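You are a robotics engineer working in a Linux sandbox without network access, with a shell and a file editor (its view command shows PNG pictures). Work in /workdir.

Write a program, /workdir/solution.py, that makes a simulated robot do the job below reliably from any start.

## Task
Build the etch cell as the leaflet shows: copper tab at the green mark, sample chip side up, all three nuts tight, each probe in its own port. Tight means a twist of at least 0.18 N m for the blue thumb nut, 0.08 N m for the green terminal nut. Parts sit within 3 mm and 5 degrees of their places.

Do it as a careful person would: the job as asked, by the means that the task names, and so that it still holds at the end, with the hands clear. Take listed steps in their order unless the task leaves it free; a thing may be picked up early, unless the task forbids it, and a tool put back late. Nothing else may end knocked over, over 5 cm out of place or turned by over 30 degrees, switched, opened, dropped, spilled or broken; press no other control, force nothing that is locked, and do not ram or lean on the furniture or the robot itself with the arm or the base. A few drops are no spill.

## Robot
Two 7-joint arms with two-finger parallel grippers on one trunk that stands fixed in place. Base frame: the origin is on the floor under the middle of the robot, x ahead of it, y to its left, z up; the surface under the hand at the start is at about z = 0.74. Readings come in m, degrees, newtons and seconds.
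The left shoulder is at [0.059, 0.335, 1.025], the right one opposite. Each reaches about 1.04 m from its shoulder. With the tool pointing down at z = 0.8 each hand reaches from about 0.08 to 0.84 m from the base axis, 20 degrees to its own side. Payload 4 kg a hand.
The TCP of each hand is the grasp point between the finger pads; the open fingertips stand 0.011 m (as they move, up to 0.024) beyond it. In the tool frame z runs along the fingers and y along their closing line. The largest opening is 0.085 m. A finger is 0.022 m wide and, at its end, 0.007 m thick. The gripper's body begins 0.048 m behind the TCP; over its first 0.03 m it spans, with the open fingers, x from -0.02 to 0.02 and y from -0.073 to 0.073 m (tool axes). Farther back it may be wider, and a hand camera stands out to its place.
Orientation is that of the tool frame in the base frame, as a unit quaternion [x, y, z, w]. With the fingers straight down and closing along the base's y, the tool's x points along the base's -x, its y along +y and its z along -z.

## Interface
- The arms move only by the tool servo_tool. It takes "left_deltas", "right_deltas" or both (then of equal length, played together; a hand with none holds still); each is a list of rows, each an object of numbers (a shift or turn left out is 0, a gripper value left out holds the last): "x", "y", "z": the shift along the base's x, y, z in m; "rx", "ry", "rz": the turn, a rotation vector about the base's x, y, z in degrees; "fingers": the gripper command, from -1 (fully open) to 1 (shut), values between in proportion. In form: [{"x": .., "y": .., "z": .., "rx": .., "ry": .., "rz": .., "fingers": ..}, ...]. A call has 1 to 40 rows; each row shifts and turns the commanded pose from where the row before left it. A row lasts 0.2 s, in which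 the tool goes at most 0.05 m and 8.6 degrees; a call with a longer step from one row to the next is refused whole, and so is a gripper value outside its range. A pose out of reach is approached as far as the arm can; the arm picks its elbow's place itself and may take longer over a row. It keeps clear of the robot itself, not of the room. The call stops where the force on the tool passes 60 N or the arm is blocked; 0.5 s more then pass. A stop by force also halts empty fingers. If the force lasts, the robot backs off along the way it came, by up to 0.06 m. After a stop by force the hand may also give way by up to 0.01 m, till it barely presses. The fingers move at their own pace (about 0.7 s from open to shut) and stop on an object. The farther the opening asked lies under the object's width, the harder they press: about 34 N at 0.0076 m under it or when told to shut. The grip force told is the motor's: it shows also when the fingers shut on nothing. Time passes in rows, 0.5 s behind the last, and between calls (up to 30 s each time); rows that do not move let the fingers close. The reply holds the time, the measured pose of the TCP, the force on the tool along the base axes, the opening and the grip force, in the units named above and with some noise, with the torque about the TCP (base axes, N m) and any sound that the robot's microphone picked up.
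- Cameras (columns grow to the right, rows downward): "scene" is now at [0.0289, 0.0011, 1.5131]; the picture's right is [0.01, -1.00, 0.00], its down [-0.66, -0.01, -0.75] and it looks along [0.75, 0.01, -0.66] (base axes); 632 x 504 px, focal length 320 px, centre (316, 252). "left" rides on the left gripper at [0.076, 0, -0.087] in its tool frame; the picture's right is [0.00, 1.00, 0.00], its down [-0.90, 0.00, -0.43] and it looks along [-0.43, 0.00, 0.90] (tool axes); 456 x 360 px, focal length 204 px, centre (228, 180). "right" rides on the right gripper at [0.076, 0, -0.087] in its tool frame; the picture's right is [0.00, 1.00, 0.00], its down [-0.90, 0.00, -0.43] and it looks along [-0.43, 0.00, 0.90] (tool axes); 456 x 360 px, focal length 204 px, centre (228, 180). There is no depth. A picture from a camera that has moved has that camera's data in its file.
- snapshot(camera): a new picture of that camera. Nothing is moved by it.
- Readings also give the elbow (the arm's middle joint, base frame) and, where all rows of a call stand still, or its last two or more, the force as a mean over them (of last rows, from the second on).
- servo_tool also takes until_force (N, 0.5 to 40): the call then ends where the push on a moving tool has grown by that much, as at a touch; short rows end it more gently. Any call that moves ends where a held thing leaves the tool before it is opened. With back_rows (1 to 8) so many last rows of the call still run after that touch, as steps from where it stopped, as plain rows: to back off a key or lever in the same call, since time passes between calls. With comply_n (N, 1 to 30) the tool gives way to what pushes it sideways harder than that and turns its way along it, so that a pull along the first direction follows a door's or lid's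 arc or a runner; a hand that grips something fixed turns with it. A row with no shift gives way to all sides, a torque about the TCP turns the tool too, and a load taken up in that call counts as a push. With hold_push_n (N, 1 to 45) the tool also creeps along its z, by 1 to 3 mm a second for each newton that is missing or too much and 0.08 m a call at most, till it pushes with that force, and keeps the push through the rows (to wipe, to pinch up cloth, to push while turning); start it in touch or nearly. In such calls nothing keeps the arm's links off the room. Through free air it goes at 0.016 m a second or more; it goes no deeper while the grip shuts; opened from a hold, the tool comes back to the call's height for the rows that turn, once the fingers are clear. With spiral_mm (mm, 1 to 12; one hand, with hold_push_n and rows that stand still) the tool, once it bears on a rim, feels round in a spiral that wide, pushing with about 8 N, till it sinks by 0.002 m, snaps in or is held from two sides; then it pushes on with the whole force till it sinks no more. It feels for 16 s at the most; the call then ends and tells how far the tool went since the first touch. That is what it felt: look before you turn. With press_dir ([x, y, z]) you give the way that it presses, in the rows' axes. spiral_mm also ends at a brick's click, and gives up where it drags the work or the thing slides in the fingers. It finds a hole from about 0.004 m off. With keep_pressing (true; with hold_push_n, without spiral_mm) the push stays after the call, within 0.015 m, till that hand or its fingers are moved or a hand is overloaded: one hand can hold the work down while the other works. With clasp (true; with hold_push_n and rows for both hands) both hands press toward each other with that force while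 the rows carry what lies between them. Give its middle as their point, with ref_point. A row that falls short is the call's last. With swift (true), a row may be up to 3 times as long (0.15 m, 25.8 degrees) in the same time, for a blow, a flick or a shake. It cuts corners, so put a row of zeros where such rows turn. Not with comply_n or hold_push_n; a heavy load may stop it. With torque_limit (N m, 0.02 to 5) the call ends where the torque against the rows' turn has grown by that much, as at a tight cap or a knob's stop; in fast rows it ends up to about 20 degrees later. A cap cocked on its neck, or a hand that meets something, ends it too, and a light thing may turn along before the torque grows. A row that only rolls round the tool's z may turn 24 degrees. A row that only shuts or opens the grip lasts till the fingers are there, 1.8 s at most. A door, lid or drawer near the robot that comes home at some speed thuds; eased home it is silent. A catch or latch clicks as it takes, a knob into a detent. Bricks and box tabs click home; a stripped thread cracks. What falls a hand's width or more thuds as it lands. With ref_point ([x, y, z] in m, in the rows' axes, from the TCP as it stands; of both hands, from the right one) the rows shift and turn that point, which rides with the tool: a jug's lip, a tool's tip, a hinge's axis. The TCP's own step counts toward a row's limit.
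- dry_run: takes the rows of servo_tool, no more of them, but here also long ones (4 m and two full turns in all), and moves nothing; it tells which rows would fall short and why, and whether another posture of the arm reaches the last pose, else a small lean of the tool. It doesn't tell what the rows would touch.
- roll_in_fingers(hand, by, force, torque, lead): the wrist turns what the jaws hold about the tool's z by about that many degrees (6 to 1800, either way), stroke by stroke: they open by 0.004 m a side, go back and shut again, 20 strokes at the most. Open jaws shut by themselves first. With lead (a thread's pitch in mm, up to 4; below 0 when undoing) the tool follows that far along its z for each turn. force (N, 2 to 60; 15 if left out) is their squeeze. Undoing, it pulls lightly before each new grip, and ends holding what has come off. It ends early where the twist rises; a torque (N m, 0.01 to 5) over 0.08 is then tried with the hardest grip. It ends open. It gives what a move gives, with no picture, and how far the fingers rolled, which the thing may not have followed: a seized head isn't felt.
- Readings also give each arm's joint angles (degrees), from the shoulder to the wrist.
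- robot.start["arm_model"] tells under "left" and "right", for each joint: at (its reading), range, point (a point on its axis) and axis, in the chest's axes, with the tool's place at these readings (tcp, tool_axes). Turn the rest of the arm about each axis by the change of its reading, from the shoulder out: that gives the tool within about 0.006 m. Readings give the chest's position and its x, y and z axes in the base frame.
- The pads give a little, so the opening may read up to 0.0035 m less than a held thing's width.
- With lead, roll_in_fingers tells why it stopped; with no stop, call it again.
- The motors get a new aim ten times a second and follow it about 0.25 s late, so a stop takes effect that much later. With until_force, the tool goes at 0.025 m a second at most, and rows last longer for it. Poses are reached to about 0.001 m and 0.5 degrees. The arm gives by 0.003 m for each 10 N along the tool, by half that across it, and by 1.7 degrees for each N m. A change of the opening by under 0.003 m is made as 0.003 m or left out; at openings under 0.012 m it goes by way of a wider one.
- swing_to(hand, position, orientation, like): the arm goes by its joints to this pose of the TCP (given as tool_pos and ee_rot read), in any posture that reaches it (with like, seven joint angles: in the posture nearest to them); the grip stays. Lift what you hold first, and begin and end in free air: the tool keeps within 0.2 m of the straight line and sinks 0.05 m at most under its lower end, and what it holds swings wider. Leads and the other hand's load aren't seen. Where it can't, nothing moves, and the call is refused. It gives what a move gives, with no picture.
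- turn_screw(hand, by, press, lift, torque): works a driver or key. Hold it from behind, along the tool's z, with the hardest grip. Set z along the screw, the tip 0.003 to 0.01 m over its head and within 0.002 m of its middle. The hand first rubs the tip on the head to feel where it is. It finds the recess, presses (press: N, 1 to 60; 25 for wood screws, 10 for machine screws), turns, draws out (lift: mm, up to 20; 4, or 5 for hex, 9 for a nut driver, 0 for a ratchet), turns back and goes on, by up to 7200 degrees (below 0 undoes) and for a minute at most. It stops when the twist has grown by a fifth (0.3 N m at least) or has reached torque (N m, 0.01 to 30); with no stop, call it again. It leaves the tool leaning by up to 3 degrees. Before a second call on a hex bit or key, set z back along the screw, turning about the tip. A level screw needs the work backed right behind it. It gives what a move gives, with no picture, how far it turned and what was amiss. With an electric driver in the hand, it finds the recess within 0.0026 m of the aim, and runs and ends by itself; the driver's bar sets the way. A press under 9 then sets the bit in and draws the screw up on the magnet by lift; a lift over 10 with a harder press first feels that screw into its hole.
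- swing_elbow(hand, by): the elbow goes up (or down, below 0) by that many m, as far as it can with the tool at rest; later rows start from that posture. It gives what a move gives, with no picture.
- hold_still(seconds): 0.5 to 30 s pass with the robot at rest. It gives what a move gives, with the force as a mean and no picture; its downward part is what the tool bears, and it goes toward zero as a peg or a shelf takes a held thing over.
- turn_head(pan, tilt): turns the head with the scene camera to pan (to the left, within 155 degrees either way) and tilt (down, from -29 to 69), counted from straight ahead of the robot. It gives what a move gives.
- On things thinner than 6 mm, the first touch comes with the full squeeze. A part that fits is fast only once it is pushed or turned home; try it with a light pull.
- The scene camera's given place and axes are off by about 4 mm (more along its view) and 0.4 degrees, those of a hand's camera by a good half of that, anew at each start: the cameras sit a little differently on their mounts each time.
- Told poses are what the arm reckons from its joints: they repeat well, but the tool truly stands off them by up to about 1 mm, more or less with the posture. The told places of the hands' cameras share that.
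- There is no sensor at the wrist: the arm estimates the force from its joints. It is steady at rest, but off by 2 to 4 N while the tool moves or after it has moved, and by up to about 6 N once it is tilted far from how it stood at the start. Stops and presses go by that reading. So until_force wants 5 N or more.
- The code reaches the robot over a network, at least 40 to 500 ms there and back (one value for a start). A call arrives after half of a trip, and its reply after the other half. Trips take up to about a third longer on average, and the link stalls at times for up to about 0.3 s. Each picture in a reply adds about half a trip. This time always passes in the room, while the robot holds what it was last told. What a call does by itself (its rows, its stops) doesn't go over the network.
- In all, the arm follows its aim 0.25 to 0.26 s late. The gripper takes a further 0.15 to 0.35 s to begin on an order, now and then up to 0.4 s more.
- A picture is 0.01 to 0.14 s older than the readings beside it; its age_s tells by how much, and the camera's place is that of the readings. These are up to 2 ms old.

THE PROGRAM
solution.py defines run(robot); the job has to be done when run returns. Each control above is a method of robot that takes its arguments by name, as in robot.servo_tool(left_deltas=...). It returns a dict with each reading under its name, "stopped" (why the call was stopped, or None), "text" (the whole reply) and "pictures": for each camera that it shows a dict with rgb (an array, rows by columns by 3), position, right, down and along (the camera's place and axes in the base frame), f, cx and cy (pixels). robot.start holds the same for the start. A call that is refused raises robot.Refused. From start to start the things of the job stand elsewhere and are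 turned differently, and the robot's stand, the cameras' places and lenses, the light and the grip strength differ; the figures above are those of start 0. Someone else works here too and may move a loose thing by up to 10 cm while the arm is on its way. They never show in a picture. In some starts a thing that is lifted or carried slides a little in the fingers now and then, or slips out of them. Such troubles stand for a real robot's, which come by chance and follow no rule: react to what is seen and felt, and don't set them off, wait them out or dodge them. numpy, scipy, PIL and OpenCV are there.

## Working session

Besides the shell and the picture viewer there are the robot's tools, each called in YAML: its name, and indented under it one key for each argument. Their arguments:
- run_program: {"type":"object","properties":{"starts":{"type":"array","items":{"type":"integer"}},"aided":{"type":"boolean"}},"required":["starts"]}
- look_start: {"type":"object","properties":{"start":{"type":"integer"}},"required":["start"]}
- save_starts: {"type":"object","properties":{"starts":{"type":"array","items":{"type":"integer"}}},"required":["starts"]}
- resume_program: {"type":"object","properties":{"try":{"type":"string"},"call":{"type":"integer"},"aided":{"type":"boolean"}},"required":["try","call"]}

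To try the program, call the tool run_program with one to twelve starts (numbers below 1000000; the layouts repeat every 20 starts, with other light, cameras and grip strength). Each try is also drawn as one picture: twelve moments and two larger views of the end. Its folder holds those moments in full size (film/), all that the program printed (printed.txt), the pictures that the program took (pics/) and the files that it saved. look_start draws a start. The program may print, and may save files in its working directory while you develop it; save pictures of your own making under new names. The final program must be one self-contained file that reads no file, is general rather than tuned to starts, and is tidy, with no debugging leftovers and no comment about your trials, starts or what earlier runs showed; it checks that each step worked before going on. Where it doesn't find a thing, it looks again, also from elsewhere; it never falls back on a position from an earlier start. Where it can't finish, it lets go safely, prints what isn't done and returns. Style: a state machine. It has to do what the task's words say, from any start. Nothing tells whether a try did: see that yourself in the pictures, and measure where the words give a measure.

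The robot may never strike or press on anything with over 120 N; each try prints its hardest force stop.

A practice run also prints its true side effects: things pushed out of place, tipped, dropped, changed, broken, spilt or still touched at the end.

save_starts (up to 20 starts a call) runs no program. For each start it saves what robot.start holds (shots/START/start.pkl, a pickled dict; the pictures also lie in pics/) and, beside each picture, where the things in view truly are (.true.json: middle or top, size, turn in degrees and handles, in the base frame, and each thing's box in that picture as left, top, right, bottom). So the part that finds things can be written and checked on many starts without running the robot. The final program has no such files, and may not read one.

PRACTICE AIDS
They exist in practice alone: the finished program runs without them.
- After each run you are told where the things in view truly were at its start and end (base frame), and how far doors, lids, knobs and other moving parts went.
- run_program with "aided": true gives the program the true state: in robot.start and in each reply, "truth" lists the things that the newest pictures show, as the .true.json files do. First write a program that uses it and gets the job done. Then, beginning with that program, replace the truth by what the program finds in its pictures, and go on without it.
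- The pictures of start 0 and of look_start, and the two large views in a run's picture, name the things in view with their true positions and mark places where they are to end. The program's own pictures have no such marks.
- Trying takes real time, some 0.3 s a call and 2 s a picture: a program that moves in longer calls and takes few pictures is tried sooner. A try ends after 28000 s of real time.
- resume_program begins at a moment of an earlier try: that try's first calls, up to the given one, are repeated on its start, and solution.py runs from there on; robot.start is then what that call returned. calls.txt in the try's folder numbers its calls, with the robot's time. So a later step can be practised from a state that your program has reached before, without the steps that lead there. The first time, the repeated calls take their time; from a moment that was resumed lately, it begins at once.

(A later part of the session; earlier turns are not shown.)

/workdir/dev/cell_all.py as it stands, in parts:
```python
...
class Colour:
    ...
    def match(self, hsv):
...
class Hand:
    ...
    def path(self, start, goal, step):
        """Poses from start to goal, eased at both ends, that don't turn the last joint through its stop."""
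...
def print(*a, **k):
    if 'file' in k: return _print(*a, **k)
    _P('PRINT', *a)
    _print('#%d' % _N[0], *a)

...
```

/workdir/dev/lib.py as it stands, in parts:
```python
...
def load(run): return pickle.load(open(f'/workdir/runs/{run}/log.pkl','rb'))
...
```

```bash
cd /workdir; sed -n 1,345p src/b_vision.py
```

```text
# ---------------------------------------------------------------------------------------------
# Pictures
# ---------------------------------------------------------------------------------------------

def to_hsv(rgb):
    return cv2.cvtColor(np.float32(rgb).reshape(-1, 1, 3) / 255, cv2.COLOR_RGB2HSV).reshape(rgb.shape)


def sample(image, pixels):
    """The image at an array of pixel positions with two leading axes; zero outside of it."""
    return cv2.remap(image, np.float32(pixels), None, cv2.INTER_LINEAR)


class View:
    """A hand camera's picture. It shares `mount`, the error of the camera's told place, with its hand."""

    def __init__(self, picture, tcp, mount, opening):
        self.rgb = cv2.GaussianBlur(np.float32(picture["rgb"]), (0, 0), 0.6)
        self.focal = picture["f"]
        self.centre = np.array([picture["cx"], picture["cy"]]) - 0.5
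        axes = np.array([picture["right"], picture["down"], picture["along"]]).T
        self.tool = frame(tcp, Rotation.from_matrix(axes @ CAMERA_IN_TOOL[:3, :3].T).as_rotvec(degrees=True))
        self.told = self.tool @ CAMERA_IN_TOOL
        self.mount = mount
        self.masks = {}
        self.free = np.zeros(self.rgb.shape[:2], np.float32)
        self.free[2:-2, 2:-2] = 1
        for hull in gripper_hulls(opening):
            corners = cv2.convexHull(np.int32(np.round(self.project(carry(self.tool, hull)))))
            cv2.fillConvexPoly(self.free, corners, 0)
        self.free = cv2.erode(self.free, np.ones((3, 3), np.uint8))

    def camera(self, mount=None):
        mount = self.mount if mount is None else mount
        return self.told @ frame(mount[:3], mount[3:])

    @property
    def eye(self):
        return self.camera()[:3, 3]

    def project(self, points, mount=None):
        local = carry(inv(self.camera(mount)), points)
        return local[..., :2] / np.maximum(local[..., 2:], 1.0) * self.focal + self.centre

    def on_plane(self, pixel, z):
        ray = self.camera()[:3, :3] @ np.append((pixel - self.centre) / self.focal, 1)
        return self.eye + ray * (z - self.eye[2]) / min(ray[2], -1e-6)

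    def scale(self, point):
        """Pixels per millimetre at a point."""
        return self.focal / max(carry(inv(self.camera()), point)[2], 1.0)

    def shows(self, pixels):
        return sample(self.free, pixels[None])[0] > 0.99

    def colours(self, points):
        """The HSV colours at those of the points that are in view."""
        pixels = self.project(points)
        seen = self.shows(pixels)
        return to_hsv(sample(self.rgb, pixels[None])[0])[seen]

    def mask(self, colour):
        if colour not in self.masks:
            self.masks[colour] = np.uint8((colour.match(to_hsv(self.rgb)) > 0.5) & (self.free > 0))
        return self.masks[colour]

    def trace(self, pixels, normals, span, colour=None, inset=0.0):
        """Finds an edge along each outward normal: its offset, and whether there is a clear one.

        An edge counts for more if it has the colour on its inner side, behind a wall that is inset pixels wide.
        """
        steps = np.arange(-span - 2.5, span + 1.01, 0.5)
        along = normals[:, ::-1] * (1, -1)
        lines = pixels[:, None] + steps[:, None] * normals[:, None]
        profile = sum(sample(self.rgb, lines + k * along[:, None]) for k in (-1, 0, 1)) / 3
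        slope = norm(profile[:, 4:] - profile[:, 2:-2], axis=2)
        offsets = steps[3:-1]
        before, peak, after = slope[:, :-2], slope[:, 1:-1], slope[:, 2:]
        merit = np.sqrt(peak) * (peak >= before) * (peak > after) * np.exp(-0.5 * (offsets[1:-1] / span) ** 2)
        if colour is not None:
            inside = sample(self.rgb, lines[:, :-6] - (inset * normals.T).T[:, None])
            merit *= 0.35 + 0.65 * colour.match(to_hsv(inside))
        rows, best = np.arange(len(pixels)), merit.argmax(axis=1)
        before, peak, after = before[rows, best], peak[rows, best], after[rows, best]
        offset = offsets[1:-1][best] + 0.25 * np.clip((after - before) / np.maximum(2 * peak - before - after, 1e-3), -1, 1)
        return offset, (merit[rows, best] > 0) & (peak > 5)


def solve(residuals, start, centre, sigma, rounds=3, trust=1.0):
    """Robust least squares on residuals in units of their noise, with a normal prior on the unknowns.

    trust, under 1, allows for residuals that are not independent of each other.
    """
    x = np.array(start, float)
    free = np.flatnonzero(sigma)
    for _ in range(rounds):
        r = residuals(x)
        jacobian = np.array([(residuals(x + 0.01 * np.eye(len(x))[i]) - r) / 0.01 for i in free]).T
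        weighted = trust * jacobian.T / (1 + (r / 1.5) ** 2)
        prior = np.asarray(sigma, float)[free] ** -2
        x[free] -= np.linalg.solve(weighted @ jacobian + np.diag(prior), weighted @ r + prior * (x - centre)[free])
    return x


@dataclass
class Fit:
    pose: np.ndarray
    quality: float


def best_of(fits):
    return max(fits, key=lambda fit: fit.quality)


# ---------------------------------------------------------------------------------------------
# Fitting parts to the edges in the pictures
# ---------------------------------------------------------------------------------------------

@lru_cache(maxsize=None)
def edge_samples(kind):
    """Points on the slab's edges, their outward normals, the depth of the wall under each and whether its foot shows."""
    samples = []
    for outline in kind.outlines:
        for start, end in zip(np.array(outline.path[:-1], float), np.array(outline.path[1:], float)):
            length = norm(end - start)
            way = (end - start) / length
            samples += [((*(start + s * way), outline.z), (way[1], -way[0], 0), outline.depth, outline.footed)
                        for s in np.linspace(2.5, length - 2.5, int(length / (3 if length < 60 else 5)))]
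    for x, radius, z, depth in kind.holes:
        samples += [(way * radius + (x, 0, z), -way, depth, False) for way in circle(1, 0, 12)]
    return tuple(map(np.array, zip(*samples)))


def hidden(eye, points, thing, margin):
    """Whether the thing's boxes, grown by a margin, stand between the eye and each point."""
    to_local = inv(thing.pose)
    start = carry(to_local, points)
    way = carry(to_local, eye) - start
    way[np.abs(way) < 1e-6] = 1e-6
    result = np.zeros(len(points), bool)
    for box in thing.kind.boxes:
        corners = box.corners()
        times = (np.array([corners[0] - margin, corners[6] + margin])[:, None] - start) / way
        result |= np.maximum(times.min(axis=0).max(axis=1), 0) < np.minimum(times.max(axis=0).min(axis=1), 1)
    return result


def screened(eye, points, things, margin):
    """Whether any of the things hides each point."""
    return np.any([np.zeros(len(points), bool), *(hidden(eye, points, thing, margin) for thing in things)], axis=0)


def image_normals(view, points, outward, along):
    pixels = view.project(points)
    tangent = view.project(points + 0.5 * along) - pixels
    normals = tangent[:, ::-1] * (1, -1) / np.maximum(norm(tangent, axis=1, keepdims=True), 1e-9)
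    sign = np.sign(np.sum(normals * (view.project(points + 0.5 * outward) - pixels), axis=1))
    return pixels, normals * sign[:, None]


@dataclass
class Edges:
    """Model points, and the picture's edges that were matched to them."""
    view: View
    points: np.ndarray
    pixels: np.ndarray
    normals: np.ndarray
    noise: np.ndarray
    sought: int

    def misses(self, pose, mount=None):
        return np.sum((self.view.project(carry(pose, self.points), mount) - self.pixels) * self.normals, axis=1)


def slab_edges(kind, pose, view, span, others=()):
    """The slab's silhouette, and the top edges over walls that show wide enough to tell both apart."""
    tops, normals, depths, footed = edge_samples(kind)
    feet, outward = tops - depths[:, None] * UP, normals @ pose[:3, :3].T
    pixels, across = image_normals(view, carry(pose, tops), outward, np.cross(pose[:3, 2], outward))
    wall = np.sum((view.project(carry(pose, feet)) - pixels) * across, axis=1)
    at_foot = footed & (wall > 0)
    at_top = ~at_foot | (wall > 2 * span)
    local, outward = np.vstack([tops[at_top], feet[at_foot]]), np.vstack([outward[at_top], outward[at_foot]])
    noise = 0.12 * span + np.append(0.3 * np.clip(wall[at_top], 0, 2.5), 0.15 * np.clip(wall[at_foot], 0, 1.5))

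    points = carry(pose, local)
    pixels, across = image_normals(view, points, outward, np.cross(pose[:3, 2], outward))
    seen = view.shows(pixels) & view.shows(pixels + 2 * across) & view.shows(pixels - 2 * across)
    seen &= ~hidden(view.eye, points, Thing(kind, pose), -0.3) & ~screened(view.eye, points, others, 2.0)
    offset, clear = view.trace(pixels, across, span, kind.colour, np.append(0 * wall[at_top], wall[at_foot]))
    use = seen & clear
    return Edges(view, local[use], (pixels + offset[:, None] * across)[use], across[use], noise[use], int(seen.sum()))


def filled_in(corners, spacing):
    """The corners of a polygon, and points on its longer sides."""
    return np.vstack([np.linspace(start, end, int(norm(end - start) / spacing) + 2)[:-1]
                      for start, end in zip(corners, np.roll(corners, -1, axis=0))])


def round_edges(kind, pose, view, span, others=()):
    """The silhouette of a round part, as far as nothing hides it: its rims' outer arcs and the sides of a shaft."""
    rims = [np.vstack([circle(diameter / 2, z, int(20 + 1.5 * diameter)) for z in ends]) for diameter, *ends in kind.drums]
    shapes = [np.float32(view.project(carry(pose, rim))) for rim in rims]
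    parts = [(np.zeros((0, 3)), np.zeros((0, 2)), np.zeros((0, 2)), np.zeros(0, bool), np.zeros(0, bool))]
    for (diameter, bottom, top), rim, shape in zip(kind.drums, rims, shapes):
        corners = np.flatnonzero(~screened(view.eye, carry(pose, rim), others, -1.5))
        if len(corners) < 3 or diameter < 4:
            continue
        local = rim[corners[cv2.convexHull(shape[corners], returnPoints=False)[:, 0]]]
        if top - bottom > 4 * diameter:
            local = filled_in(local, 4)
        pixels = np.float32(view.project(carry(pose, local)))
        tangents = np.roll(pixels, -1, axis=0) - np.roll(pixels, 1, axis=0)
        across = tangents[:, ::-1] * (1, -1) / np.maximum(norm(tangents, axis=1, keepdims=True), 1e-6)
        seen = view.shows(pixels) & view.shows(pixels + 2 * across)
        for other in shapes:
            if other is not shape:
                seen &= cover(pixels, other, 1.5, 0.1) < 0.5
        offset, clear = view.trace(pixels, across, span, kind.colour if diameter == kind.width else None)
        parts.append((local, pixels + offset[:, None] * across, across, seen, seen & clear))
    local, pixels, across, seen, use = map(np.concatenate, zip(*parts))
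    return Edges(view, local[use], pixels[use], across[use], np.full(use.sum(), 0.3 + 0.12 * span), int(seen.sum()))


def face_points(kind):
    """Points on the slab's top faces, a little inside their edges."""
    points, normals, *_ = edge_samples(kind)
    return points - 3 * normals


def face_match(kind, pose, views, others=()):
    """The share of the slab's top that has its colour."""
    colours = []
    for view in views:
        points = carry(pose, face_points(kind))
        seen = ~hidden(view.eye, points, Thing(kind, pose), -0.3) & ~screened(view.eye, points, others, 1.0)
        if seen.any():
            colours.append(view.colours(points[seen]))
    colours = np.vstack(colours) if colours else np.zeros((0, 3))
    if len(colours) < 10:
        return 0.0
    return float(surface_match(kind, colours).mean())


def surface_match(kind, hsv):
    match = kind.colour.match(hsv)
    if kind is COPPER:      # glare bleaches the bare metal
        match = np.maximum(match, 0.6 * Colour(value=(0.93, 2)).match(hsv))
    return match


NARROW, WIDE = (3, 2, 2), (7, 5, 3, 2, 2)       # how many pixels far edges are sought, round by round


def fit_edges(kind, guess, views, sigma, spans=WIDE, others=(), axes=None, known=False):
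    """Fits the pose to the edges. sigma tells how well the guess is known, in the given axes or the part's own.

    Unless it is known what part this is, its colour has to suit too.
    """
    axes = guess if axes is None else axes
    slab = isinstance(kind, Slab)

    def pose_at(v):
        return axes @ frame(v[:3], v[3:]) @ inv(axes) @ guess

    x = np.zeros(6)
    for span in spans:
        found = [(slab_edges if slab else round_edges)(kind, pose_at(x), view, span, others) for view in views]
        if sum(len(edges.points) for edges in found) < (20 if slab else 8):
            return Fit(guess, 0.0)
        x = solve(lambda v: np.concatenate([e.misses(pose_at(v)) / e.noise for e in found]),
                  x, np.zeros(6), sigma, trust=1.0 if slab else 0.3)
    pose = pose_at(x)
    close = sum(np.sum(np.abs(edges.misses(pose)) < 0.7 + edges.noise) for edges in found)
    share = close / sum(edges.sought for edges in found)
    colour = face_match(kind, pose, views, others) / 0.5 if slab else round_match(kind, pose, views) / 0.4
    return Fit(pose, share * (1.0 if known else min(1.0, colour)))


def fit_slab(kind, guess, views, others):
    """Fits a slab that lies flat or leans on something."""
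    flat = fit_edges(kind, level(guess[:3, 3], yaw_of(guess)), views, (10, 10, 8, 0, 0, 5), others=others)
    fits = [fit_edges(kind, pose, views, (10, 10, 8, 4, 4, 5), others=others) for pose in (guess, flat.pose)]
    if 0.25 < best_of(fits).quality < 0.75:
        starts = [turned(guess, lean * guess[:3, 1], middle_of(kind, guess)) for lean in (-14, 0, 14)]
        fits += [fit_edges(kind, pose, views, (10, 10, 8, 6, 6, 5), (12, 9, *WIDE), others) for pose in starts]
    fit = best_of(fits)
    return fit if fit.quality > flat.quality + 0.02 or tilt_of(fit.pose) < 5 else flat


WORKSPACE = ((230, -700), (870, 700))


def top_view(kind, views, z, xs, ys):
    """The views blended on a level plane: where they show it, the slab's colour there and the edges' tensor."""
    grid = np.dstack([*np.meshgrid(xs, ys), np.full((len(ys), len(xs)), z)])
    total, weights = 0.0, 0.0
    for view in views:
        pixels = view.project(grid)
        top = sample(view.rgb, pixels)
        weight = cv2.erode(np.float32(sample(view.free, pixels) > 0.99), np.ones((3, 3), np.uint8))
        weight *= np.float32((view.eye[2] - z) / norm(grid - view.eye, axis=2)) ** 10
        along_x, along_y = (cv2.Sobel(top, cv2.CV_32F, *order, scale=0.2) for order in ((1, 0), (0, 1)))
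        tensor = [np.sum(a * b, axis=2) for a, b in ((along_x, along_x), (along_x, along_y), (along_y, along_y))]
        total = total + weight * np.float32([surface_match(kind, to_hsv(top)), *tensor])
        weights = weights + weight
    return np.float32(weights > 0), *(total / np.maximum(weights, 1e-12))


def slab_candidates(kind, views, z, count=4):
    """Rough poses of a slab whose underside is near z, by matching its outline in a top view."""
    cell = 4.0
    outline = kind.outlines[0]
    xs, ys = (np.arange(low - 60, high + 60, cell) for low, high in zip(*WORKSPACE))
    valid, match, xx, xy, yy = top_view(kind, views, z + outline.z, xs, ys)
    local, normals, *_ = edge_samples(kind)
    on_outline = (local[:, 2] == outline.z) & (np.abs(normals).max(axis=1) == 1)
    local, normals = local[on_outline], normals[on_outline]
    inside = local - (3 if kind is BODY else 8) * normals
    half = int(np.abs(local[:, :2]).max() * 1.45 / cell) + 2

    def mean_over(image, points, yaw):
        kernel = np.zeros((2 * half + 1,) * 2, np.float32)
        cells = np.int32(np.round(carry(level((0, 0, 0), yaw), points)[:, :2] / cell)) + half
        np.add.at(kernel, (cells[:, 1], cells[:, 0]), 1 / len(points))
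        seen, total = (cv2.filter2D(a, -1, kernel, borderType=cv2.BORDER_CONSTANT) for a in (valid, image * valid))
        return (total / np.maximum(seen, 0.6)).clip(0)

    best, best_yaw = np.zeros(valid.shape), np.zeros(valid.shape)
    for yaw in np.arange(0, 360 // len(kind.turns), 4):
        score = mean_over(match, inside, yaw)
        for axis, power in ((0, 0.4), (1, 0.8)):
            c, s, _ = heading(yaw + 90 * axis)
            across = (c * c * xx + 2 * c * s * xy + s * s * yy).clip(0)
            edge = np.float32(np.clip((np.sqrt(across) - np.sqrt((xx + yy - across).clip(0))) / 18, 0, 1))
            score = score * mean_over(edge, local[np.abs(normals[:, axis]) == 1], yaw) ** power
        best_yaw[score > best] = yaw
        best = np.maximum(best, score)
    poses = []
    while len(poses) < count and best.max() > 0.15:
        row, column = np.unravel_index(best.argmax(), best.shape)
        poses.append(level((xs[column], ys[row], z), best_yaw[row, column]))
```

```bash
cd /workdir/dev; cat show.py | head -30; python3 show.py 028_start171 3 1.3 589 612 615 626 643 646
```

```text
# show.py RUN cols scale n[,crop]... : views with the last fits drawn (rotated 180); crop 'c' = centre half
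from core import *
run=sys.argv[1]; run=int(run) if run.isdigit() else run; M=meta(run); ims=[]; sc=float(sys.argv[3])
for a in sys.argv[4:]:
    n=int(a.rstrip('cn')); v=getview(run,n,M); last={}
    for name,k,ns,G,P,q in M['fits']:
        if n in ns and (q>.3 or k not in last): last[k]=P
    v.rgb=np.float32(v.raw)
    if 'c' in a:
        im=overlay(v,[] if 'n' in a else [(KINDS[k],P) for k,P in last.items()],2*sc); h,w=im.shape[:2]; im=im[h//6:h//6+h//2,w//4:w*3//4]
    else: im=overlay(v,[] if 'n' in a else [(KINDS[k],P) for k,P in last.items()],sc)
    ims.append(im)
sheet(ims,int(sys.argv[2]),'/workdir/pics/a.png',1,True,sys.argv[4:])
```

View /workdir/pics/a.png

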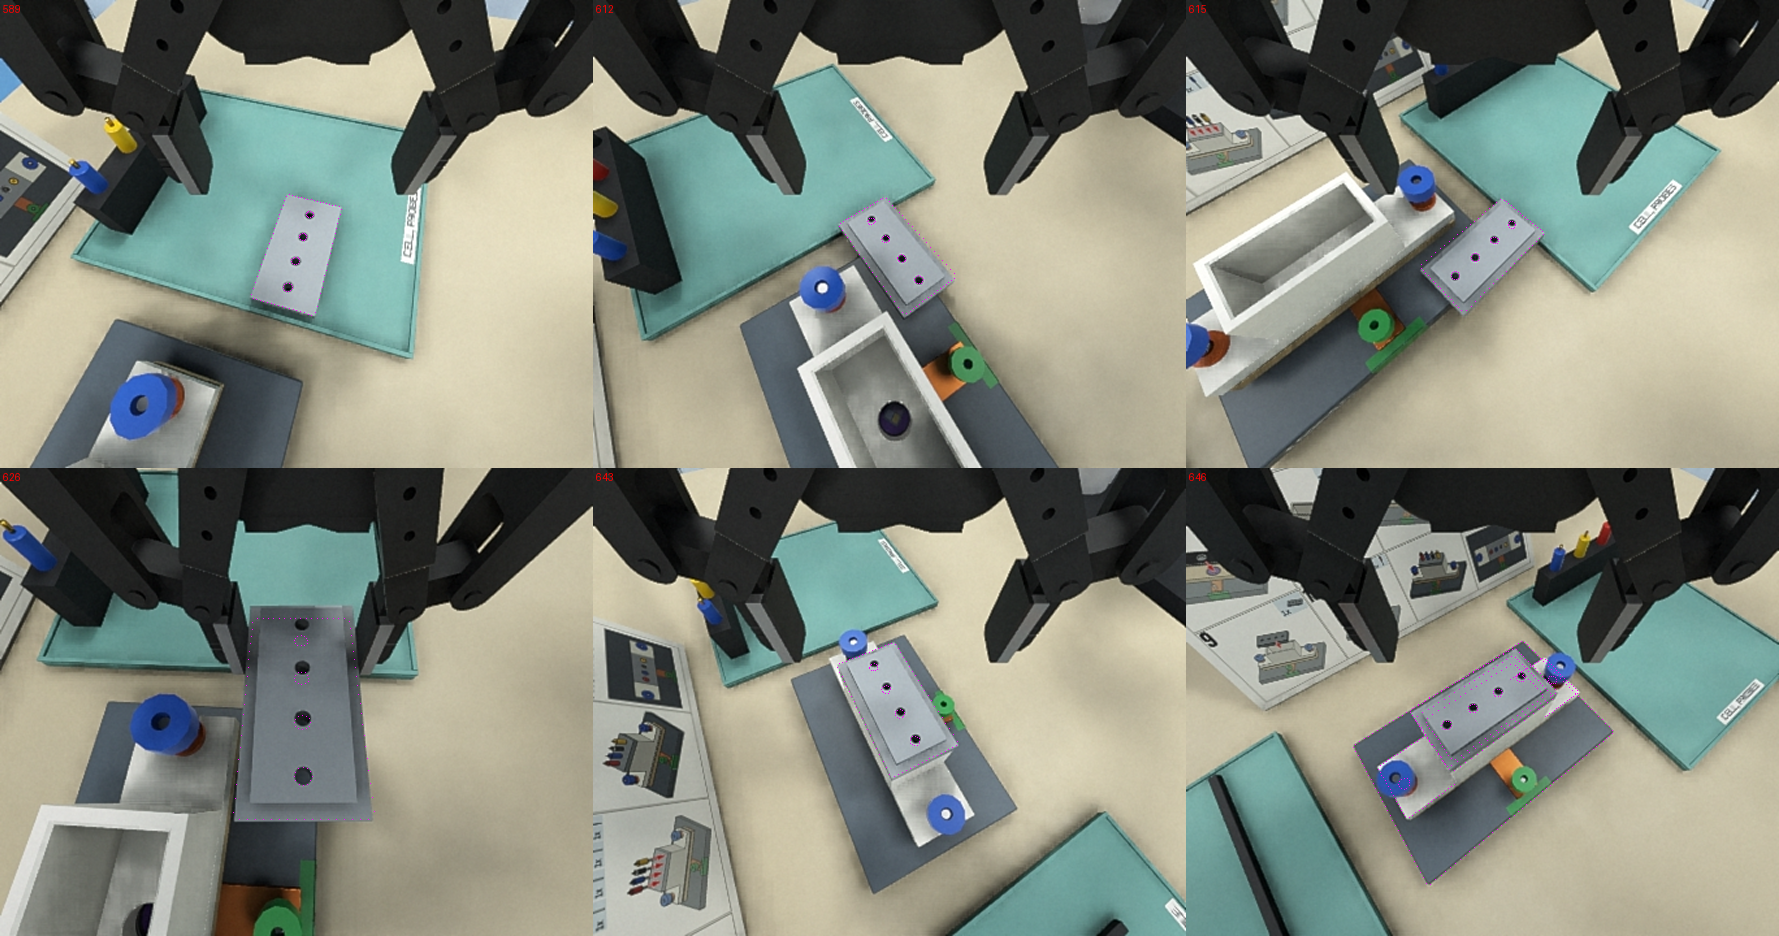

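```bash
cd /workdir/dev; python3 - <<'E'
import pickle,glob
t=pickle.load(open('/workdir/runs/028_start171/views/615.tru','rb'))
for x in t: print(x)
E
for b in 024 025 026; do python3 drops.py $b 2>&1 | grep -E "copper|beige|seal|white|grey" | cut -c1-160; done; cat land.py
```

```text
{'name': 'etch cell base', 'centre': [0.642, -0.025, 0.779], 'size': [0.23, 0.15, 0.078], 'yaw': -91.0, 'tilt': 0, 'foot_top_z': [0.74, 0.818]}
{'name': 'copper contact plate', 'centre': [0.618, -0.025, 0.77], 'size': [0.196, 0.084, 0.019], 'yaw': -91.0, 'tilt': 0, 'foot_top_z': [0.761, 0.78]}
{'name': 'beige sample plate', 'centre': [0.642, -0.026, 0.771], 'size': [0.196, 0.048, 0.01], 'yaw': -91.0, 'tilt': 0, 'foot_top_z': [0.766, 0.776]}
{'name': 'purple chip sample', 'centre': [0.642, -0.026, 0.771], 'size': [0.03, 0.03, 0.01], 'yaw': -151.0, 'tilt': 0, 'foot_top_z': [0.766, 0.776]}
{'name': 'black seal plate', 'centre': [0.642, -0.025, 0.778], 'size': [0.196, 0.044, 0.005], 'yaw': -91.0, 'tilt': 0, 'foot_top_z': [0.776, 0.781]}
{'name': 'white cell body', 'centre': [0.643, -0.025, 0.809], 'size': [0.196, 0.052, 0.055], 'yaw': -91.0, 'tilt': 0, 'foot_top_z': [0.781, 0.836]}
{'name': 'orange spacer ring', 'centre': [0.643, 0.06, 0.796], 'size': [0.022, 0.022, 0.005], 'yaw': -142.0, 'tilt': 0, 'foot_top_z': [0.793, 0.798]}
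{'name': 'orange spacer ring', 'centre': [0.641, -0.111, 0.796], 'size': [0.022, 0.022, 0.005], 'yaw': 113.0, 'tilt': 0, 'foot_top_z': [0.793, 0.798]}
{'name': 'grey cell lid', 'centre': [0.579, -0.124, 0.769], 'size': [0.1, 0.052, 0.016], 'yaw': -87.0, 'tilt': 180, 'foot_top_z': [0.761, 0.777]}
{'name': 'blue reference electrode', 'centre': [0.762, -0.229, 0.787], 'size': [0.014, 0.014, 0.075], 'yaw': -90.0, 'tilt': 0, 'foot_top_z': [0.75, 0.825]}
{'name': 'yellow gas tube', 'centre': [0.762, -0.273, 0.787], 'size': [0.014, 0.014, 0.075], 'yaw': -90.0, 'tilt': 0, 'foot_top_z': [0.75, 0.825]}
{'name': 'blue thumb nut', 'centre': [0.644, 0.061, 0.813], 'size': [0.027, 0.027, 0.016], 'yaw': 132.0, 'tilt': 0, 'foot_top_z': [0.805, 0.821]}
{'name': 'blue thumb nut', 'centre': [0.641, -0.111, 0.813], 'size': [0.027, 0.027, 0.016], 'yaw': 134.0, 'tilt': 0, 'foot_top_z': [0.805, 0.821]}
{'name': 'green terminal nut', 'centre': [0.586, -0.024, 0.78], 'size': [0.022, 0.022, 0.016], 'yaw': -111.0, 'tilt': 0, 'foot_top_z': [0.772, 0.788]}
{'name': 'probe parts board', 'centre': [0.64, -0.295, 0.767], 'size': [0.24, 0.3, 0.054], 'yaw': -90.0, 'tilt': 0, 'foot_top_z': [0.74, 0.794]}
{'name': 'etch cell leaflet', 'centre': [0.922, -0.054, 0.873], 'size': [0.42, 0.193, 0.265], 'yaw': -90.0, 'tilt': 0, 'foot_top_z': [0.74, 1.005]}
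BAD 122 346 white cel [677, -62, 840] *L?[nowhere]L?[nowhere]SL?[nowhere]L?[nowhere]F
ok  137 239 white cel None LP[moved]L?LPAIC
BAD 123 755 grey lid [651, -52, 853] *L?[nowhere]L?[nowhere]SL?[nowhere]L?[nowhere]F
BAD 136 820 grey lid [649, -36, 853] *(L?)4[nowhere]L?[nowhere]SL?[near](L?)4[nowhere]F
ok  146 73 copper pl [449, -37, 860] LPD[DROP]LPAIC
# land.py BATCH cols half scale start:n:word ... : crop round the true place of the thing (word in its true name), with the last fit drawn
from core import *
B=sys.argv[1]; half=int(sys.argv[3]); sc=float(sys.argv[4]); ims=[]; lab=[]
TN={'yellow':'yellow probe','heat':'black probe','reference':'blue probe','counter':'red probe','thumb':'blue thumb nut','terminal':'green terminal nut','ring':'orange ring','lid':'grey lid','body':'white cell body','seal':'black seal plate','chip':'purple chip sample','beige':'beige sample plate','copper':'copper plate'}
for a in sys.argv[5:]:
    p=a.split(':'); run='%s_start%s'%(B,p[0]); M=meta(run); n=min(k for k in M['meta'] if k>=int(p[1])); v=getview(run,n,M)
    f=rundir(run)+'/views/%03d.tru'%n
    T=[t for t in (pickle.load(open(f,'rb')) if os.path.exists(f) else []) if p[2] in t['name']]
    fs=[f for f in M['fits'] if n in f[2] and f[1]==TN[p[2]]]; aim=carry(v.tool,(0,0,100))
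    t=min(T,key=lambda t:norm((1000*np.array(t['centre'])-aim)[:2])) if T else None
    c=1000*np.array(t['centre']) if t else aim
    f=max(fs,key=lambda f:f[5]-norm(middle_of(KINDS[f[1]],f[4])-c)/60) if fs else None
    print(a,n,t and (t['centre'],t['yaw'],t['tilt']),f and '%s q%.2f mid %s axis %s'%(f[0],f[5],middle_of(KINDS[f[1]],f[4]).round(0),f[4][:3,2]))
    v.rgb=np.float32(v.raw); im=overlay(v,[(KINDS[f[1]],f[4])] if f else [],sc)
    h=int(half*sc); im=cv2.copyMakeBorder(im,h,h,h,h,0); x,y=np.int32(np.clip(v.project(c),0,(455,359))*sc)
    ims.append(im[y:y+2*h,x:x+2*h]); lab.append('%s:%d'%(p[0],n))
sheet(ims,int(sys.argv[2]),'/workdir/pics/a.png',1,True,lab)
```

```bash
cd /workdir; sed -n 345,690p src/b_vision.py
```

```text
        poses.append(level((xs[column], ys[row], z), best_yaw[row, column]))
        cv2.circle(best, (int(column), int(row)), int(kind.width / 2 / cell), 0, -1)
    return poses


def in_workspace(point):
    return bool(np.all(point[:2] > WORKSPACE[0]) and np.all(point[:2] < WORKSPACE[1]))


# ---------------------------------------------------------------------------------------------
# Finding round parts by drawing them into the picture
# ---------------------------------------------------------------------------------------------

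def patches(view, colour):
    """The middle and the area of each patch of a colour."""
    _, _, stats, middles = cv2.connectedComponentsWithStats(view.mask(colour))
    return [(middle, area) for middle, area in zip(middles[1:], stats[1:, cv2.CC_STAT_AREA]) if area >= 3]


def cover(pixels, corners, swell, blur):
    """How much of each pixel the convex hull of the corners covers, in a blurred picture."""
    hull = cv2.convexHull(np.float32(corners))[:, 0]
    outward = (np.roll(hull, -1, axis=0) - hull)[:, ::-1] * np.float32((1, -1))
    outward /= np.maximum(norm(outward, axis=1, keepdims=True), 1e-6)
    distance = (outward @ pixels.T - np.sum(outward * hull, axis=1, keepdims=True)).max(axis=0)
    return 0.5 - 0.5 * np.tanh((distance - np.float32(swell)) / np.float32(blur))


class Window:
    """The pixels on and round a part, and the background that they would show without it."""

    def __init__(self, kind, pose, view, blur, others):
        self.view, self.blur = view, np.hypot(1.2 * blur, 1.1)
        eye = carry(inv(pose), view.eye)[2]
        self.shapes = []        # the walls and faces as convex shapes, the farthest first
        for diameter, bottom, top in kind.drums_toward(eye):
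            middle = carry(pose, [(0, 0, (bottom + top) / 2)])
            if top < kind.high and screened(view.eye, middle, others, 0)[0]:
                continue
            face = top if 2 * eye > bottom + top else bottom
            self.shapes += [np.vstack([circle(diameter / 2, z) for z in (bottom, top)]), circle(diameter / 2, face)]
            bore = circle(kind.bore / 2, face)
        if kind.bore:
            self.shapes.append(bore)

        part = np.zeros(view.free.shape, np.uint8)
        for shape in self.shapes:
            cv2.fillConvexPoly(part, cv2.convexHull(np.int32(np.round(view.project(carry(pose, shape))))), 1)
        left, top, width, height = cv2.boundingRect(part)
        left, top = max(left - 16, 0), max(top - 16, 0)
        area = np.s_[top:top + height + 32, left:left + width + 32]
        rgb, free, part = view.rgb[area], view.free[area], part[area]
        part = part | (grown(part, 6) & view.mask(kind.colour)[area])
        outside = free * (1 - grown(part, 2))
        background = sum(share * cv2.GaussianBlur(np.dstack([rgb * outside[..., None], outside]), (0, 0), reach)
                         for share, reach in ((1, 1), (1e-3, 6)))
        background = background[..., :3] / np.maximum(background[..., 3:], 1e-12)
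        change = cv2.GaussianBlur((rgb - background) * (free * grown(part, 2))[..., None], (0, 0), blur)
        use = grown(part, int(1.5 + blur)) * free > 0
        if blur > 1.5:
            use[::2] = use[:, ::2] = False
        self.pixels = np.float32(np.argwhere(use)[:, ::-1] + (left, top))
        self.background = cv2.GaussianBlur(background, (0, 0), blur)[use]
        self.colours = self.background + change[use]

    def misses(self, pose, swell):
        """The picture less the drawn part, whose shapes get the colours and shading that suit best."""
        slope = (self.pixels - self.pixels.mean(axis=0)).T / 20
        open_share, layers = 1.0, []
        for index, shape in reversed(list(enumerate(self.shapes))):
            share = open_share * cover(self.pixels, self.view.project(carry(pose, shape)), swell, self.blur)
            layers += [share] if index % 2 else [share, *(share * slope)]
            open_share = open_share - share
        layers = np.array(layers)
        own = self.colours - open_share[:, None] * self.background
        return own - layers.T @ np.linalg.solve(layers @ layers.T + 0.01 * np.eye(len(layers)), layers @ own)

    def explained(self, pose, swell):
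        left, whole = (np.minimum(norm(change, axis=1), 60) ** 2
                       for change in (self.misses(pose, swell), self.colours - self.background))
        return 1 - left.sum() / (whole + 1).sum()


def grown(mask, by):
    return cv2.dilate(mask, cv2.getStructuringElement(cv2.MORPH_ELLIPSE, (2 * by + 1,) * 2))


def round_match(kind, pose, views):
    """The share of the part's coloured drum that has its colour."""
    points = carry(pose, np.vstack([circle(0.36 * kind.width, z) for z in (kind.high - 1, kind.high)]))
    hsv = np.vstack([np.zeros((0, 3)), *(view.colours(points) for view in views)])
    matches = np.maximum(kind.colour.paled(0.4).match(hsv), kind.colour.bleached().match(hsv))
    return float(matches.mean()) if len(matches) >= 10 else 0.0


def nudged(kind, pose, by):
    """The pose of a round part, shifted and turned about its middle in its own axes."""
    return pose @ frame(kind.middle * UP) @ frame(by[:3], by[3:6]) @ frame(-kind.middle * UP)


def fit_round(kind, guess, views, sigma, others=()):
    """Fits the pose to the pictures. sigma tells how well the guess is known, in the part's own axes."""
    x = np.zeros(7)     # the last unknown is how much the lens widens or narrows the shapes
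    for blur in (2.5, 1.6, 0.7, 0.7):
        windows = [Window(kind, nudged(kind, guess, x), view, blur, others) for view in views]
        windows = [window for window in windows if len(window.pixels) > 25]
        if not windows:
            return Fit(guess, 0.0)
        x = solve(lambda v: np.concatenate([w.misses(nudged(kind, guess, v), v[6]).ravel() for w in windows]) / (20 * blur),
                  x, np.zeros(7), (*sigma, 0.2), trust=0.06 * blur ** 3)
    pose = nudged(kind, guess, x)
    explained = np.mean([window.explained(pose, x[6]) for window in windows])
    return Fit(pose, float(explained) * min(1.0, round_match(kind, pose, views) / 0.4))


class Patch:
    """The pixels on and round a part, and how much of each has the part's colour."""

    def __init__(self, kind, pose, view, blur):
        self.kind, self.view, self.blur = kind, view, np.hypot(1.2 * blur, 0.8)
        middle = middle_of(kind, pose)
        reach = min(0.8 * np.hypot(kind.width, kind.high - kind.low) * view.scale(middle) + 2 * blur, 60)
        steps = np.arange(-reach, reach, max(1.0, 0.7 * blur))
        pixels = np.dstack(np.meshgrid(steps, steps)).reshape(-1, 2)
        pixels = np.float32(pixels[norm(pixels, axis=1) < reach] + view.project(middle))
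        mask = cv2.GaussianBlur(np.float32(view.mask(kind.colour.paled(0.6))), (0, 0), blur)
        seen = view.shows(pixels)
        self.pixels, self.shares = pixels[seen], sample(mask, pixels[None])[0][seen]

    def misses(self, pose, swell):
        """The part drawn at this pose less the picture. Its narrow drums and its bore are not coloured."""
        kind, drawn = self.kind, 0.0
        eye = carry(inv(pose), self.view.eye)[2]

        def covered(points, grow):
            return cover(self.pixels, self.view.project(carry(pose, points)), grow, self.blur)

        for diameter, bottom, top in kind.drums_toward(eye):
            coloured = diameter > 0.9 * kind.width
            rims = np.vstack([circle(diameter / 2, z) for z in (bottom, top)])
            drawn += (coloured - drawn) * covered(rims, swell if coloured else -swell)
        if kind.bore and not 0 < eye < kind.height:
            drawn *= 1 - 0.6 * covered(circle(kind.bore / 2, kind.height if eye > 0 else 0), -swell)
        return drawn - self.shares


def fit_patch(kind, guess, views, sigma):
    """Fits the pose to the part's colour alone, which shadows and shiny steel don't mislead."""
    x = np.zeros(7)
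    for blur in (2.5, 1.5, 0.8, 0.8):
        patches = [Patch(kind, nudged(kind, guess, x), view, blur) for view in views]
        patches = [patch for patch in patches if len(patch.pixels) > 25]
        if not patches:
            return Fit(guess, 0.0)

        def misses(v):
            return np.concatenate([patch.misses(nudged(kind, guess, v), v[6]) for patch in patches])

        x = solve(lambda v: misses(v) / 0.2, x, np.zeros(7), (*sigma, 0.3), trust=0.3)
        x[6] = np.clip(x[6], -1.5, 1.5)
    return Fit(nudged(kind, guess, x), 1 - 1.3 * np.sum(misses(x) ** 2) / sum(np.sum(p.shares ** 2) + 1 for p in patches))


def centred_at(kind, point, tilt=0.0, way=0.0):
    """The pose of a round part with its middle at the point, tilted toward a bearing."""
    return level(point, way) @ frame(turn=(0, tilt, 0)) @ frame(-kind.middle * UP)


def pin_contrast(pose, views):
    """How much warmer in colour the brass pin of a probe at this pose is than the head round it."""
    def warmth(view, points):
        return sample(view.rgb, view.project(carry(pose, points))[None])[0] @ WARMTH

    pin = list(product(range(-2, 3), range(-2, 3), (70, 72, 74)))
    return sum(warmth(view, pin).max() - np.median(warmth(view, circle(5.5, 67))) for view in views) / max(len(views), 1)


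def confirmed(kind, fit, views):
    """The fit, with its quality lowered unless the part's colour fills its shape."""
    quality = min(fit.quality, 0.25 + fit_patch(kind, fit.pose, views, (1, 1, 1, 0, 0, 0)).quality)
    if kind is BLACK_PROBE:     # only its pin tells it from the black rack
        quality *= min(1.0, pin_contrast(fit.pose, views) / 30)
    return Fit(fit.pose, quality)


def fit_standing(kind, point, views, others):
    """Fits a round part that stands upright or leans on something."""
    upright = fit_round(kind, centred_at(kind, point), views, (8, 8, 8, 0, 0, 0), others)
    point = middle_of(kind, upright.pose) if upright.quality > 0.5 else point
    leaning = best_of(fit_round(kind, centred_at(kind, point, 20, way), views, (4, 4, 4, 20, 20, 0), others)
                      for way in range(0, 360, 90))
    fit = leaning if 12 < tilt_of(leaning.pose) < 50 and leaning.quality > upright.quality + 0.012 else upright
    return confirmed(kind, fit, views)


def probe_likeness(kind, view, middles, ways):
    """How much the view looks like a lying probe with its head at each of these points, and its pin toward each bearing."""
    ahead = np.c_[np.cos(np.radians(ways)), np.sin(np.radians(ways)), 0 * ways][:, None]

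    def colours(alongs, sides):
        along, side = np.array(list(product(alongs, sides))).T[..., None]
        return sample(view.rgb, view.project(middles[:, None] + along * ahead + side * np.cross(UP, ahead)))

    head = colours((-8, 0, 8), (-3.5, 0, 3.5))
    left, shaft, right = (colours(range(-50, -15, 6), (side,)) for side in (-5, 0, 5))
    contrast = np.median(np.minimum(norm(shaft - left, axis=2), norm(shaft - right, axis=2)), axis=1)
    likeness = kind.colour.paled(0.6).match(to_hsv(head)).mean(axis=1) ** 2 * np.tanh(contrast / 40)
    if kind is BLACK_PROBE:
        pin = (colours((14, 16, 18), (0,)) @ WARMTH).max(axis=1) - (head @ WARMTH).mean(axis=1)
        likeness *= np.tanh(pin.clip(0) / 40)
    return likeness * view.shows(view.project(middles))


def spot_lying_probe(kind, point, view, views):
    """The rough pose of a probe that lies near the point: its place in one view, then its depth by all of them."""
    steps = range(-16, 17, 2)
    x, y, ways = np.array(list(product(steps, steps, range(0, 360, 5)))).T
    middles = point + np.c_[x, y, 0 * x]
    best = probe_likeness(kind, view, middles, ways).argmax()
    depths, ways = np.array(list(product(sorted(range(-40, 41, 2), key=abs), ways[best] + np.arange(-3, 3.1, 1.5)))).T
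    middles = middles[best] + np.outer(depths, middles[best] - view.eye) / norm(middles[best] - view.eye)
    likeness = np.mean([probe_likeness(kind, other, middles, ways) for other in views], axis=0)
    return Fit(centred_at(kind, middles[likeness.argmax()], 90, ways[likeness.argmax()]), likeness.max())


def fit_lying_probe(kind, point, views, others):
    """Fits it by the colour of its head or, beside things of the same colour, by its edges."""
    rough = best_of(spot_lying_probe(kind, point, view, views) for view in views[:2])
    fit = fit_patch(kind, rough.pose, views, (4, 4, 4, 0.3, 3, 0))
    if fit.quality < 0.85:
        edges = fit_edges(kind, rough.pose, views, (4, 4, 4, 5, 8, 0), (4, *NARROW), others,
                          axes=rough.pose @ frame(kind.middle * UP), known=True)
        fit = best_of([fit, Fit(edges.pose, 0.9 * edges.quality)])
    return Fit(fit.pose, fit.quality * min(1.0, rough.quality / 0.45))


def fit_fallen(kind, point, views):
    """Fits a round part that lies on its side, a nut that stands on its head, or a disc that lies flat after all."""
    poses = [centred_at(kind, point, 90, way) for way in range(0, 360, 45)] + [centred_at(kind, point, 180)] * (kind in NUTS)
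    fits = [fit_patch(kind, pose, views, (8, 8, 8, 25, 3, 0)) for pose in poses]
    if kind not in NUTS:
        fits.append(fit_patch(kind, centred_at(kind, middle_of(kind, best_of(fits).pose)), views, (8, 8, 8, 0, 0, 0)))
    return best_of(fits)


def chip_right_way_round(pose, views):
    """The sample at this pose or turned over, whichever has its pale chip on the face where the views show it."""
    votes = 0.0
    for view in views:
        eye = carry(inv(pose), view.eye)
        middle, rim = (sample(view.rgb, view.project(carry(pose, circle(radius, CHIP.height * (eye[2] > 0))))[None])[0]
                       for radius in (2.5, 10.5))
        votes += eye[2] / norm(eye) * np.clip(norm(middle.mean(axis=0) - np.median(rim, axis=0)) - 30, -10, 20)
    return pose if votes > 0 else nudged(CHIP, pose, (0, 0, 0, 180, 0, 0))


def shows_chip(pose, views):
    """Whether the sample lies flat at this upright pose, chip side up."""
    return max(round_match(CHIP, pose, [view]) for view in views) > 0.75 and tilt_of(chip_right_way_round(pose, views)) < 90


def fit_any_way_up(kind, point, views, others=()):
    if kind in PROBES:
        return fit_lying_probe(kind, point, views, others)
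    fit = fit_standing(kind, point, views, others)
    if fit.quality < 0.85 or underside(kind, fit.pose) < TABLE_Z - 2.5:
        fit = best_of([fit, fit_fallen(kind, point, views)])
    return Fit(chip_right_way_round(fit.pose, views), fit.quality) if kind is CHIP else fit


def round_candidates(kind, views, z):
    """Points near height z where the views show a patch of the part's colour and size, the surest first."""
    marks = [(kind.colour, kind.width * max(kind.width, kind.high - kind.low))]
    if kind is BLACK_PROBE:     # its head may blend with dark things, but its pin stands out
        marks.append((BRASS, 22))
    sightings = []
    for view, (colour, size) in product(views, marks):
        for pixel, area in patches(view, colour):
            point = view.on_plane(pixel, z)
            if in_workspace(point) and 0.2 < area / (size * view.scale(point) ** 2) < 2.2:
                sightings.append(point)
    points = []
    while sightings:
        group = max(([p for p in sightings if norm(p - seed) < 13] for seed in sightings), key=len)
        points.append(np.mean(group, axis=0))
        sightings = [p for p in sightings if norm(p - points[-1]) > 14]
    return points


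def hidden_share(eye, point, others):
    """How much of the point's surroundings other things hide from the eye."""
    return screened(eye, point + circle(10, 4, 12), others, -1).mean()


def nearest_views(views, point, others):
    """Up to three of the views that show the point and its surroundings, the nearest first."""
    showing = [view for view in views if view.shows(view.project(point + circle(12, 0, 8))).all()]
    shares = [hidden_share(view.eye, point, others) for view in showing]
    clear = [view for view, share in zip(showing, shares) if share < min(shares) + 0.3]
    return sorted(clear, key=lambda view: norm(view.eye - point))[:3]


# ---------------------------------------------------------------------------------------------
# Calibrating a hand camera
# ---------------------------------------------------------------------------------------------

def pad_edges(view, span):
    """The outlines of the wide open finger pads, matched in the picture."""
    samples = []
    for side in (-1, 1):
        y, z = side * WIDEST / 2, 10.05
        samples += [((-10.2, y, z - back), (0, -side, 0), (0, 0, 1)) for back in np.linspace(5, 20, 5)]
        samples += [((x, y, z), (0, -side, 0), (1, 0, 0)) for x in np.linspace(-7, 7, 5)]
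        samples += [((9.3, y + side * out, z), (1, 0, 0), (0, 1, 0)) for out in (2, 3, 4, 5)]
    local, outward, along = np.array(samples, float).transpose(1, 0, 2)
    axes = view.tool[:3, :3].T
    pixels, across = image_normals(view, carry(view.tool, local), outward @ axes, along @ axes)
    offset, clear = view.trace(pixels, across, span, Colour(value=(-1, 0.4)))
    found = pixels + offset[:, None] * across
    use = clear & (sample(view.rgb, (found + 3 * across)[None])[0].max(axis=1) > 100)
    return Edges(view, local[use], found[use], across[use], np.full(use.sum(), 0.15 * span), len(local))


def calibrate(views, base):
    """Finds the views' mount error from the finger pads and from the base seen from several sides."""
    mount = views[0].mount
    x = np.zeros(6)
    for span in (9, 6, 4, 3, 2, 2):
        pads = [pad_edges(view, span) for view in views]
        pose = base @ level(x[:3], x[5])
        edges = [slab_edges(BASE, pose, view, span) for view in views]

        def residuals(v):
            moved = base @ level(v[:3], v[5])
            return np.concatenate([e.misses(moved, v[6:]) / e.noise for e in edges]
                                  + [e.misses(e.view.tool, v[6:]) / e.noise for e in pads])

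        result = solve(residuals, np.append(x, mount), np.zeros(12), (20, 20, 3, 0, 0, 5, 3, 3, 3, 0.3, 0.3, 0.3), 4)
        x, mount[:] = result[:6], result[6:]
    pose = base @ level(x[:3], x[5])
    close = sum(np.sum(np.abs(e.misses(pose)) < 0.7 + e.noise) for e in edges)
    return Fit(pose, close / max(sum(e.sought for e in edges), 1))
```

```bash
cd /workdir/dev; cat > slabs.py <<'E'
import re,glob,os,pickle
W={'copper plate':'copper','beige sample plate':'beige','black seal plate':'seal','white cell body':'body','grey lid':'lid'}
for f in sorted(glob.glob('/workdir/runs/*/log.txt')):
    d=os.path.dirname(f); n=0
    for line in open(f):
        m=re.match(r'  #(\d+)',line)
        if m: n=int(m[1])
        m=re.match(r'PRINT (copper plate|beige sample plate|black seal plate|white cell body|grey lid): (.*)',line) or re.match(r'(copper plate|beige sample plate|black seal plate|white cell body|grey lid): (.*)',line)
        if m and ('left the tool' in m[2] or 'DEV drop' in m[2] or 'no longer in the fingers' in m[2]):
            t=None
            for g in sorted(glob.glob(d+'/views/*.tru'),key=lambda g:int(os.path.basename(g)[:-4])):
                k=int(os.path.basename(g)[:-4])
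                if k>n:
                    T=[x for x in pickle.load(open(g,'rb')) if W[m[1]] in x['name']]
                    if T: t=(k,T[0]['centre'],T[0]['yaw'],T[0]['tilt'],T[0]['foot_top_z']); break
            print(os.path.basename(d),n,m[1],'DEV' if 'DEV' in m[2] else 'slip',t)
E
python3 slabs.py
```

```text
021_start46 142 beige sample plate slip None
021_start49 112 beige sample plate slip None
021_start49 256 white cell body slip None
021_start52 216 black seal plate slip None
024_start120 113 beige sample plate DEV (117, [0.672, 0.233, 0.761], -90.0, 0, [0.756, 0.766])
024_start120 286 white cell body DEV (292, [0.686, -0.293, 0.775], -90.0, 0, [0.748, 0.803])
024_start120 692 grey lid DEV (696, [0.592, -0.233, 0.756], -90.0, 0, [0.748, 0.764])
024_start121 875 grey lid DEV (882, [0.594, -0.235, 0.756], -88.0, 0, [0.748, 0.764])
024_start122 71 copper plate DEV (78, [0.563, 0.269, 0.765], -90.0, 0, [0.756, 0.775])
024_start122 133 beige sample plate DEV (137, [0.671, 0.181, 0.759], -93.0, 5, [0.746, 0.772])
024_start122 285 black seal plate DEV (292, [0.749, 0.269, 0.758], -88.0, 0, [0.756, 0.761])
024_start122 348 white cell body DEV (352, [0.677, -0.073, 0.834], -87.0, 15, [0.781, 0.886])
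024_start123 757 grey lid DEV (761, [0.64, -0.086, 0.844], -91.0, 0, [0.836, 0.852])
024_start125 891 grey lid DEV (895, [0.608, -0.177, 0.763], -93.0, 9, [0.747, 0.778])
024_start127 682 grey lid DEV (686, [0.603, -0.176, 0.756], -90.0, 0, [0.748, 0.764])
024_start128 74 copper plate DEV (79, [0.586, -0.013, 0.771], -92.0, 0, [0.761, 0.78])
024_start128 142 beige sample plate DEV (146, [0.668, 0.129, 0.764], -68.0, 3, [0.754, 0.774])
024_start128 308 black seal plate DEV (312, [0.703, 0.131, 0.761], -92.0, 3, [0.754, 0.769])
024_start131 763 grey lid DEV (770, [0.594, -0.233, 0.756], -91.0, 0, [0.748, 0.764])
024_start134 113 beige sample plate DEV (117, [0.659, 0.138, 0.762], -93.0, 3, [0.752, 0.771])
024_start134 281 black seal plate DEV (286, [0.686, -0.044, 0.763], -93.0, 0, [0.761, 0.766])
024_start136 71 copper plate DEV (78, [0.579, 0.251, 0.765], -90.0, 0, [0.756, 0.775])
024_start136 133 beige sample plate DEV (137, [0.678, 0.249, 0.761], -90.0, 0, [0.756, 0.766])
024_start136 254 black seal plate DEV (261, [0.756, 0.252, 0.758], -89.0, 0, [0.756, 0.761])
024_start136 317 white cell body DEV (321, [0.688, -0.224, 0.783], -102.0, 4, [0.748, 0.818])
024_start136 822 grey lid DEV (826, [0.649, -0.049, 0.842], -88.0, 4, [0.83, 0.854])
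024_start137 767 grey lid DEV (774, [0.594, -0.132, 0.756], -89.0, 0, [0.748, 0.764])
026_start143 701 grey lid DEV (705, [0.611, -0.187, 0.763], -91.0, 10, [0.747, 0.78])
026_start146 75 copper plate DEV (80, [0.43, -0.045, 0.75], -80.0, 0, [0.74, 0.759])
026_start146 241 black seal plate DEV (248, [0.752, 0.188, 0.758], -91.0, 0, [0.756, 0.761])
026_start146 316 white cell body DEV (320, [0.669, -0.096, 0.845], -90.0, 0, [0.818, 0.873])
026_start146 964 grey lid DEV (968, [0.597, -0.275, 0.756], -91.0, 0, [0.748, 0.764])
026_start149 579 grey lid DEV (583, [0.64, -0.108, 0.844], -89.0, 0, [0.836, 0.852])
026_start152 74 copper plate DEV (79, [0.637, -0.036, 0.771], -86.0, 0, [0.761, 0.78])
026_start152 103 beige sample plate DEV (107, [0.672, 0.237, 0.761], -90.0, 0, [0.756, 0.766])
026_start152 208 black seal plate DEV (212, [0.742, 0.212, 0.758], -89.0, 0, [0.756, 0.761])
026_start152 275 white cell body DEV (279, [0.669, -0.076, 0.834], -87.0, 16, [0.781, 0.888])
026_start152 1074 grey lid DEV (1078, [0.601, -0.22, 0.758], -91.0, 2, [0.748, 0.767])
026_start153 583 grey lid DEV (587, [0.606, -0.238, 0.759], -93.0, 4, [0.747, 0.771])
026_start156 71 copper plate DEV (78, [0.578, 0.251, 0.765], -90.0, 0, [0.756, 0.775])
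026_start156 133 beige sample plate DEV (137, [0.677, 0.249, 0.761], -89.0, 0, [0.756, 0.766])
026_start156 264 white cell body DEV (271, [0.684, -0.295, 0.775], -90.0, 0, [0.748, 0.803])
026_start156 640 grey lid DEV (644, [0.505, -0.098, 0.748], -88.0, 0, [0.74, 0.756])
028_start161 675 grey lid DEV (679, [0.6, -0.221, 0.758], -90.0, 2, [0.748, 0.767])
028_start165 218 black seal plate slip (222, [0.692, 0.053, 0.771], -95.0, 22, [0.761, 0.782])
028_start165 1016 grey lid DEV (1020, [0.615, -0.202, 0.758], -100.0, 3, [0.748, 0.768])
028_start167 823 grey lid DEV None
028_start169 724 grey lid DEV (728, [0.637, -0.109, 0.844], -92.0, 0, [0.836, 0.852])
028_start171 601 grey lid slip (605, [0.579, -0.124, 0.769], -87.0, 180, [0.761, 0.777])
028_start173 538 grey lid DEV (545, [0.594, -0.283, 0.756], -90.0, 0, [0.748, 0.764])
028_start177 675 grey lid DEV (680, [0.567, -0.036, 0.754], -84.0, 173, [0.74, 0.769])
```

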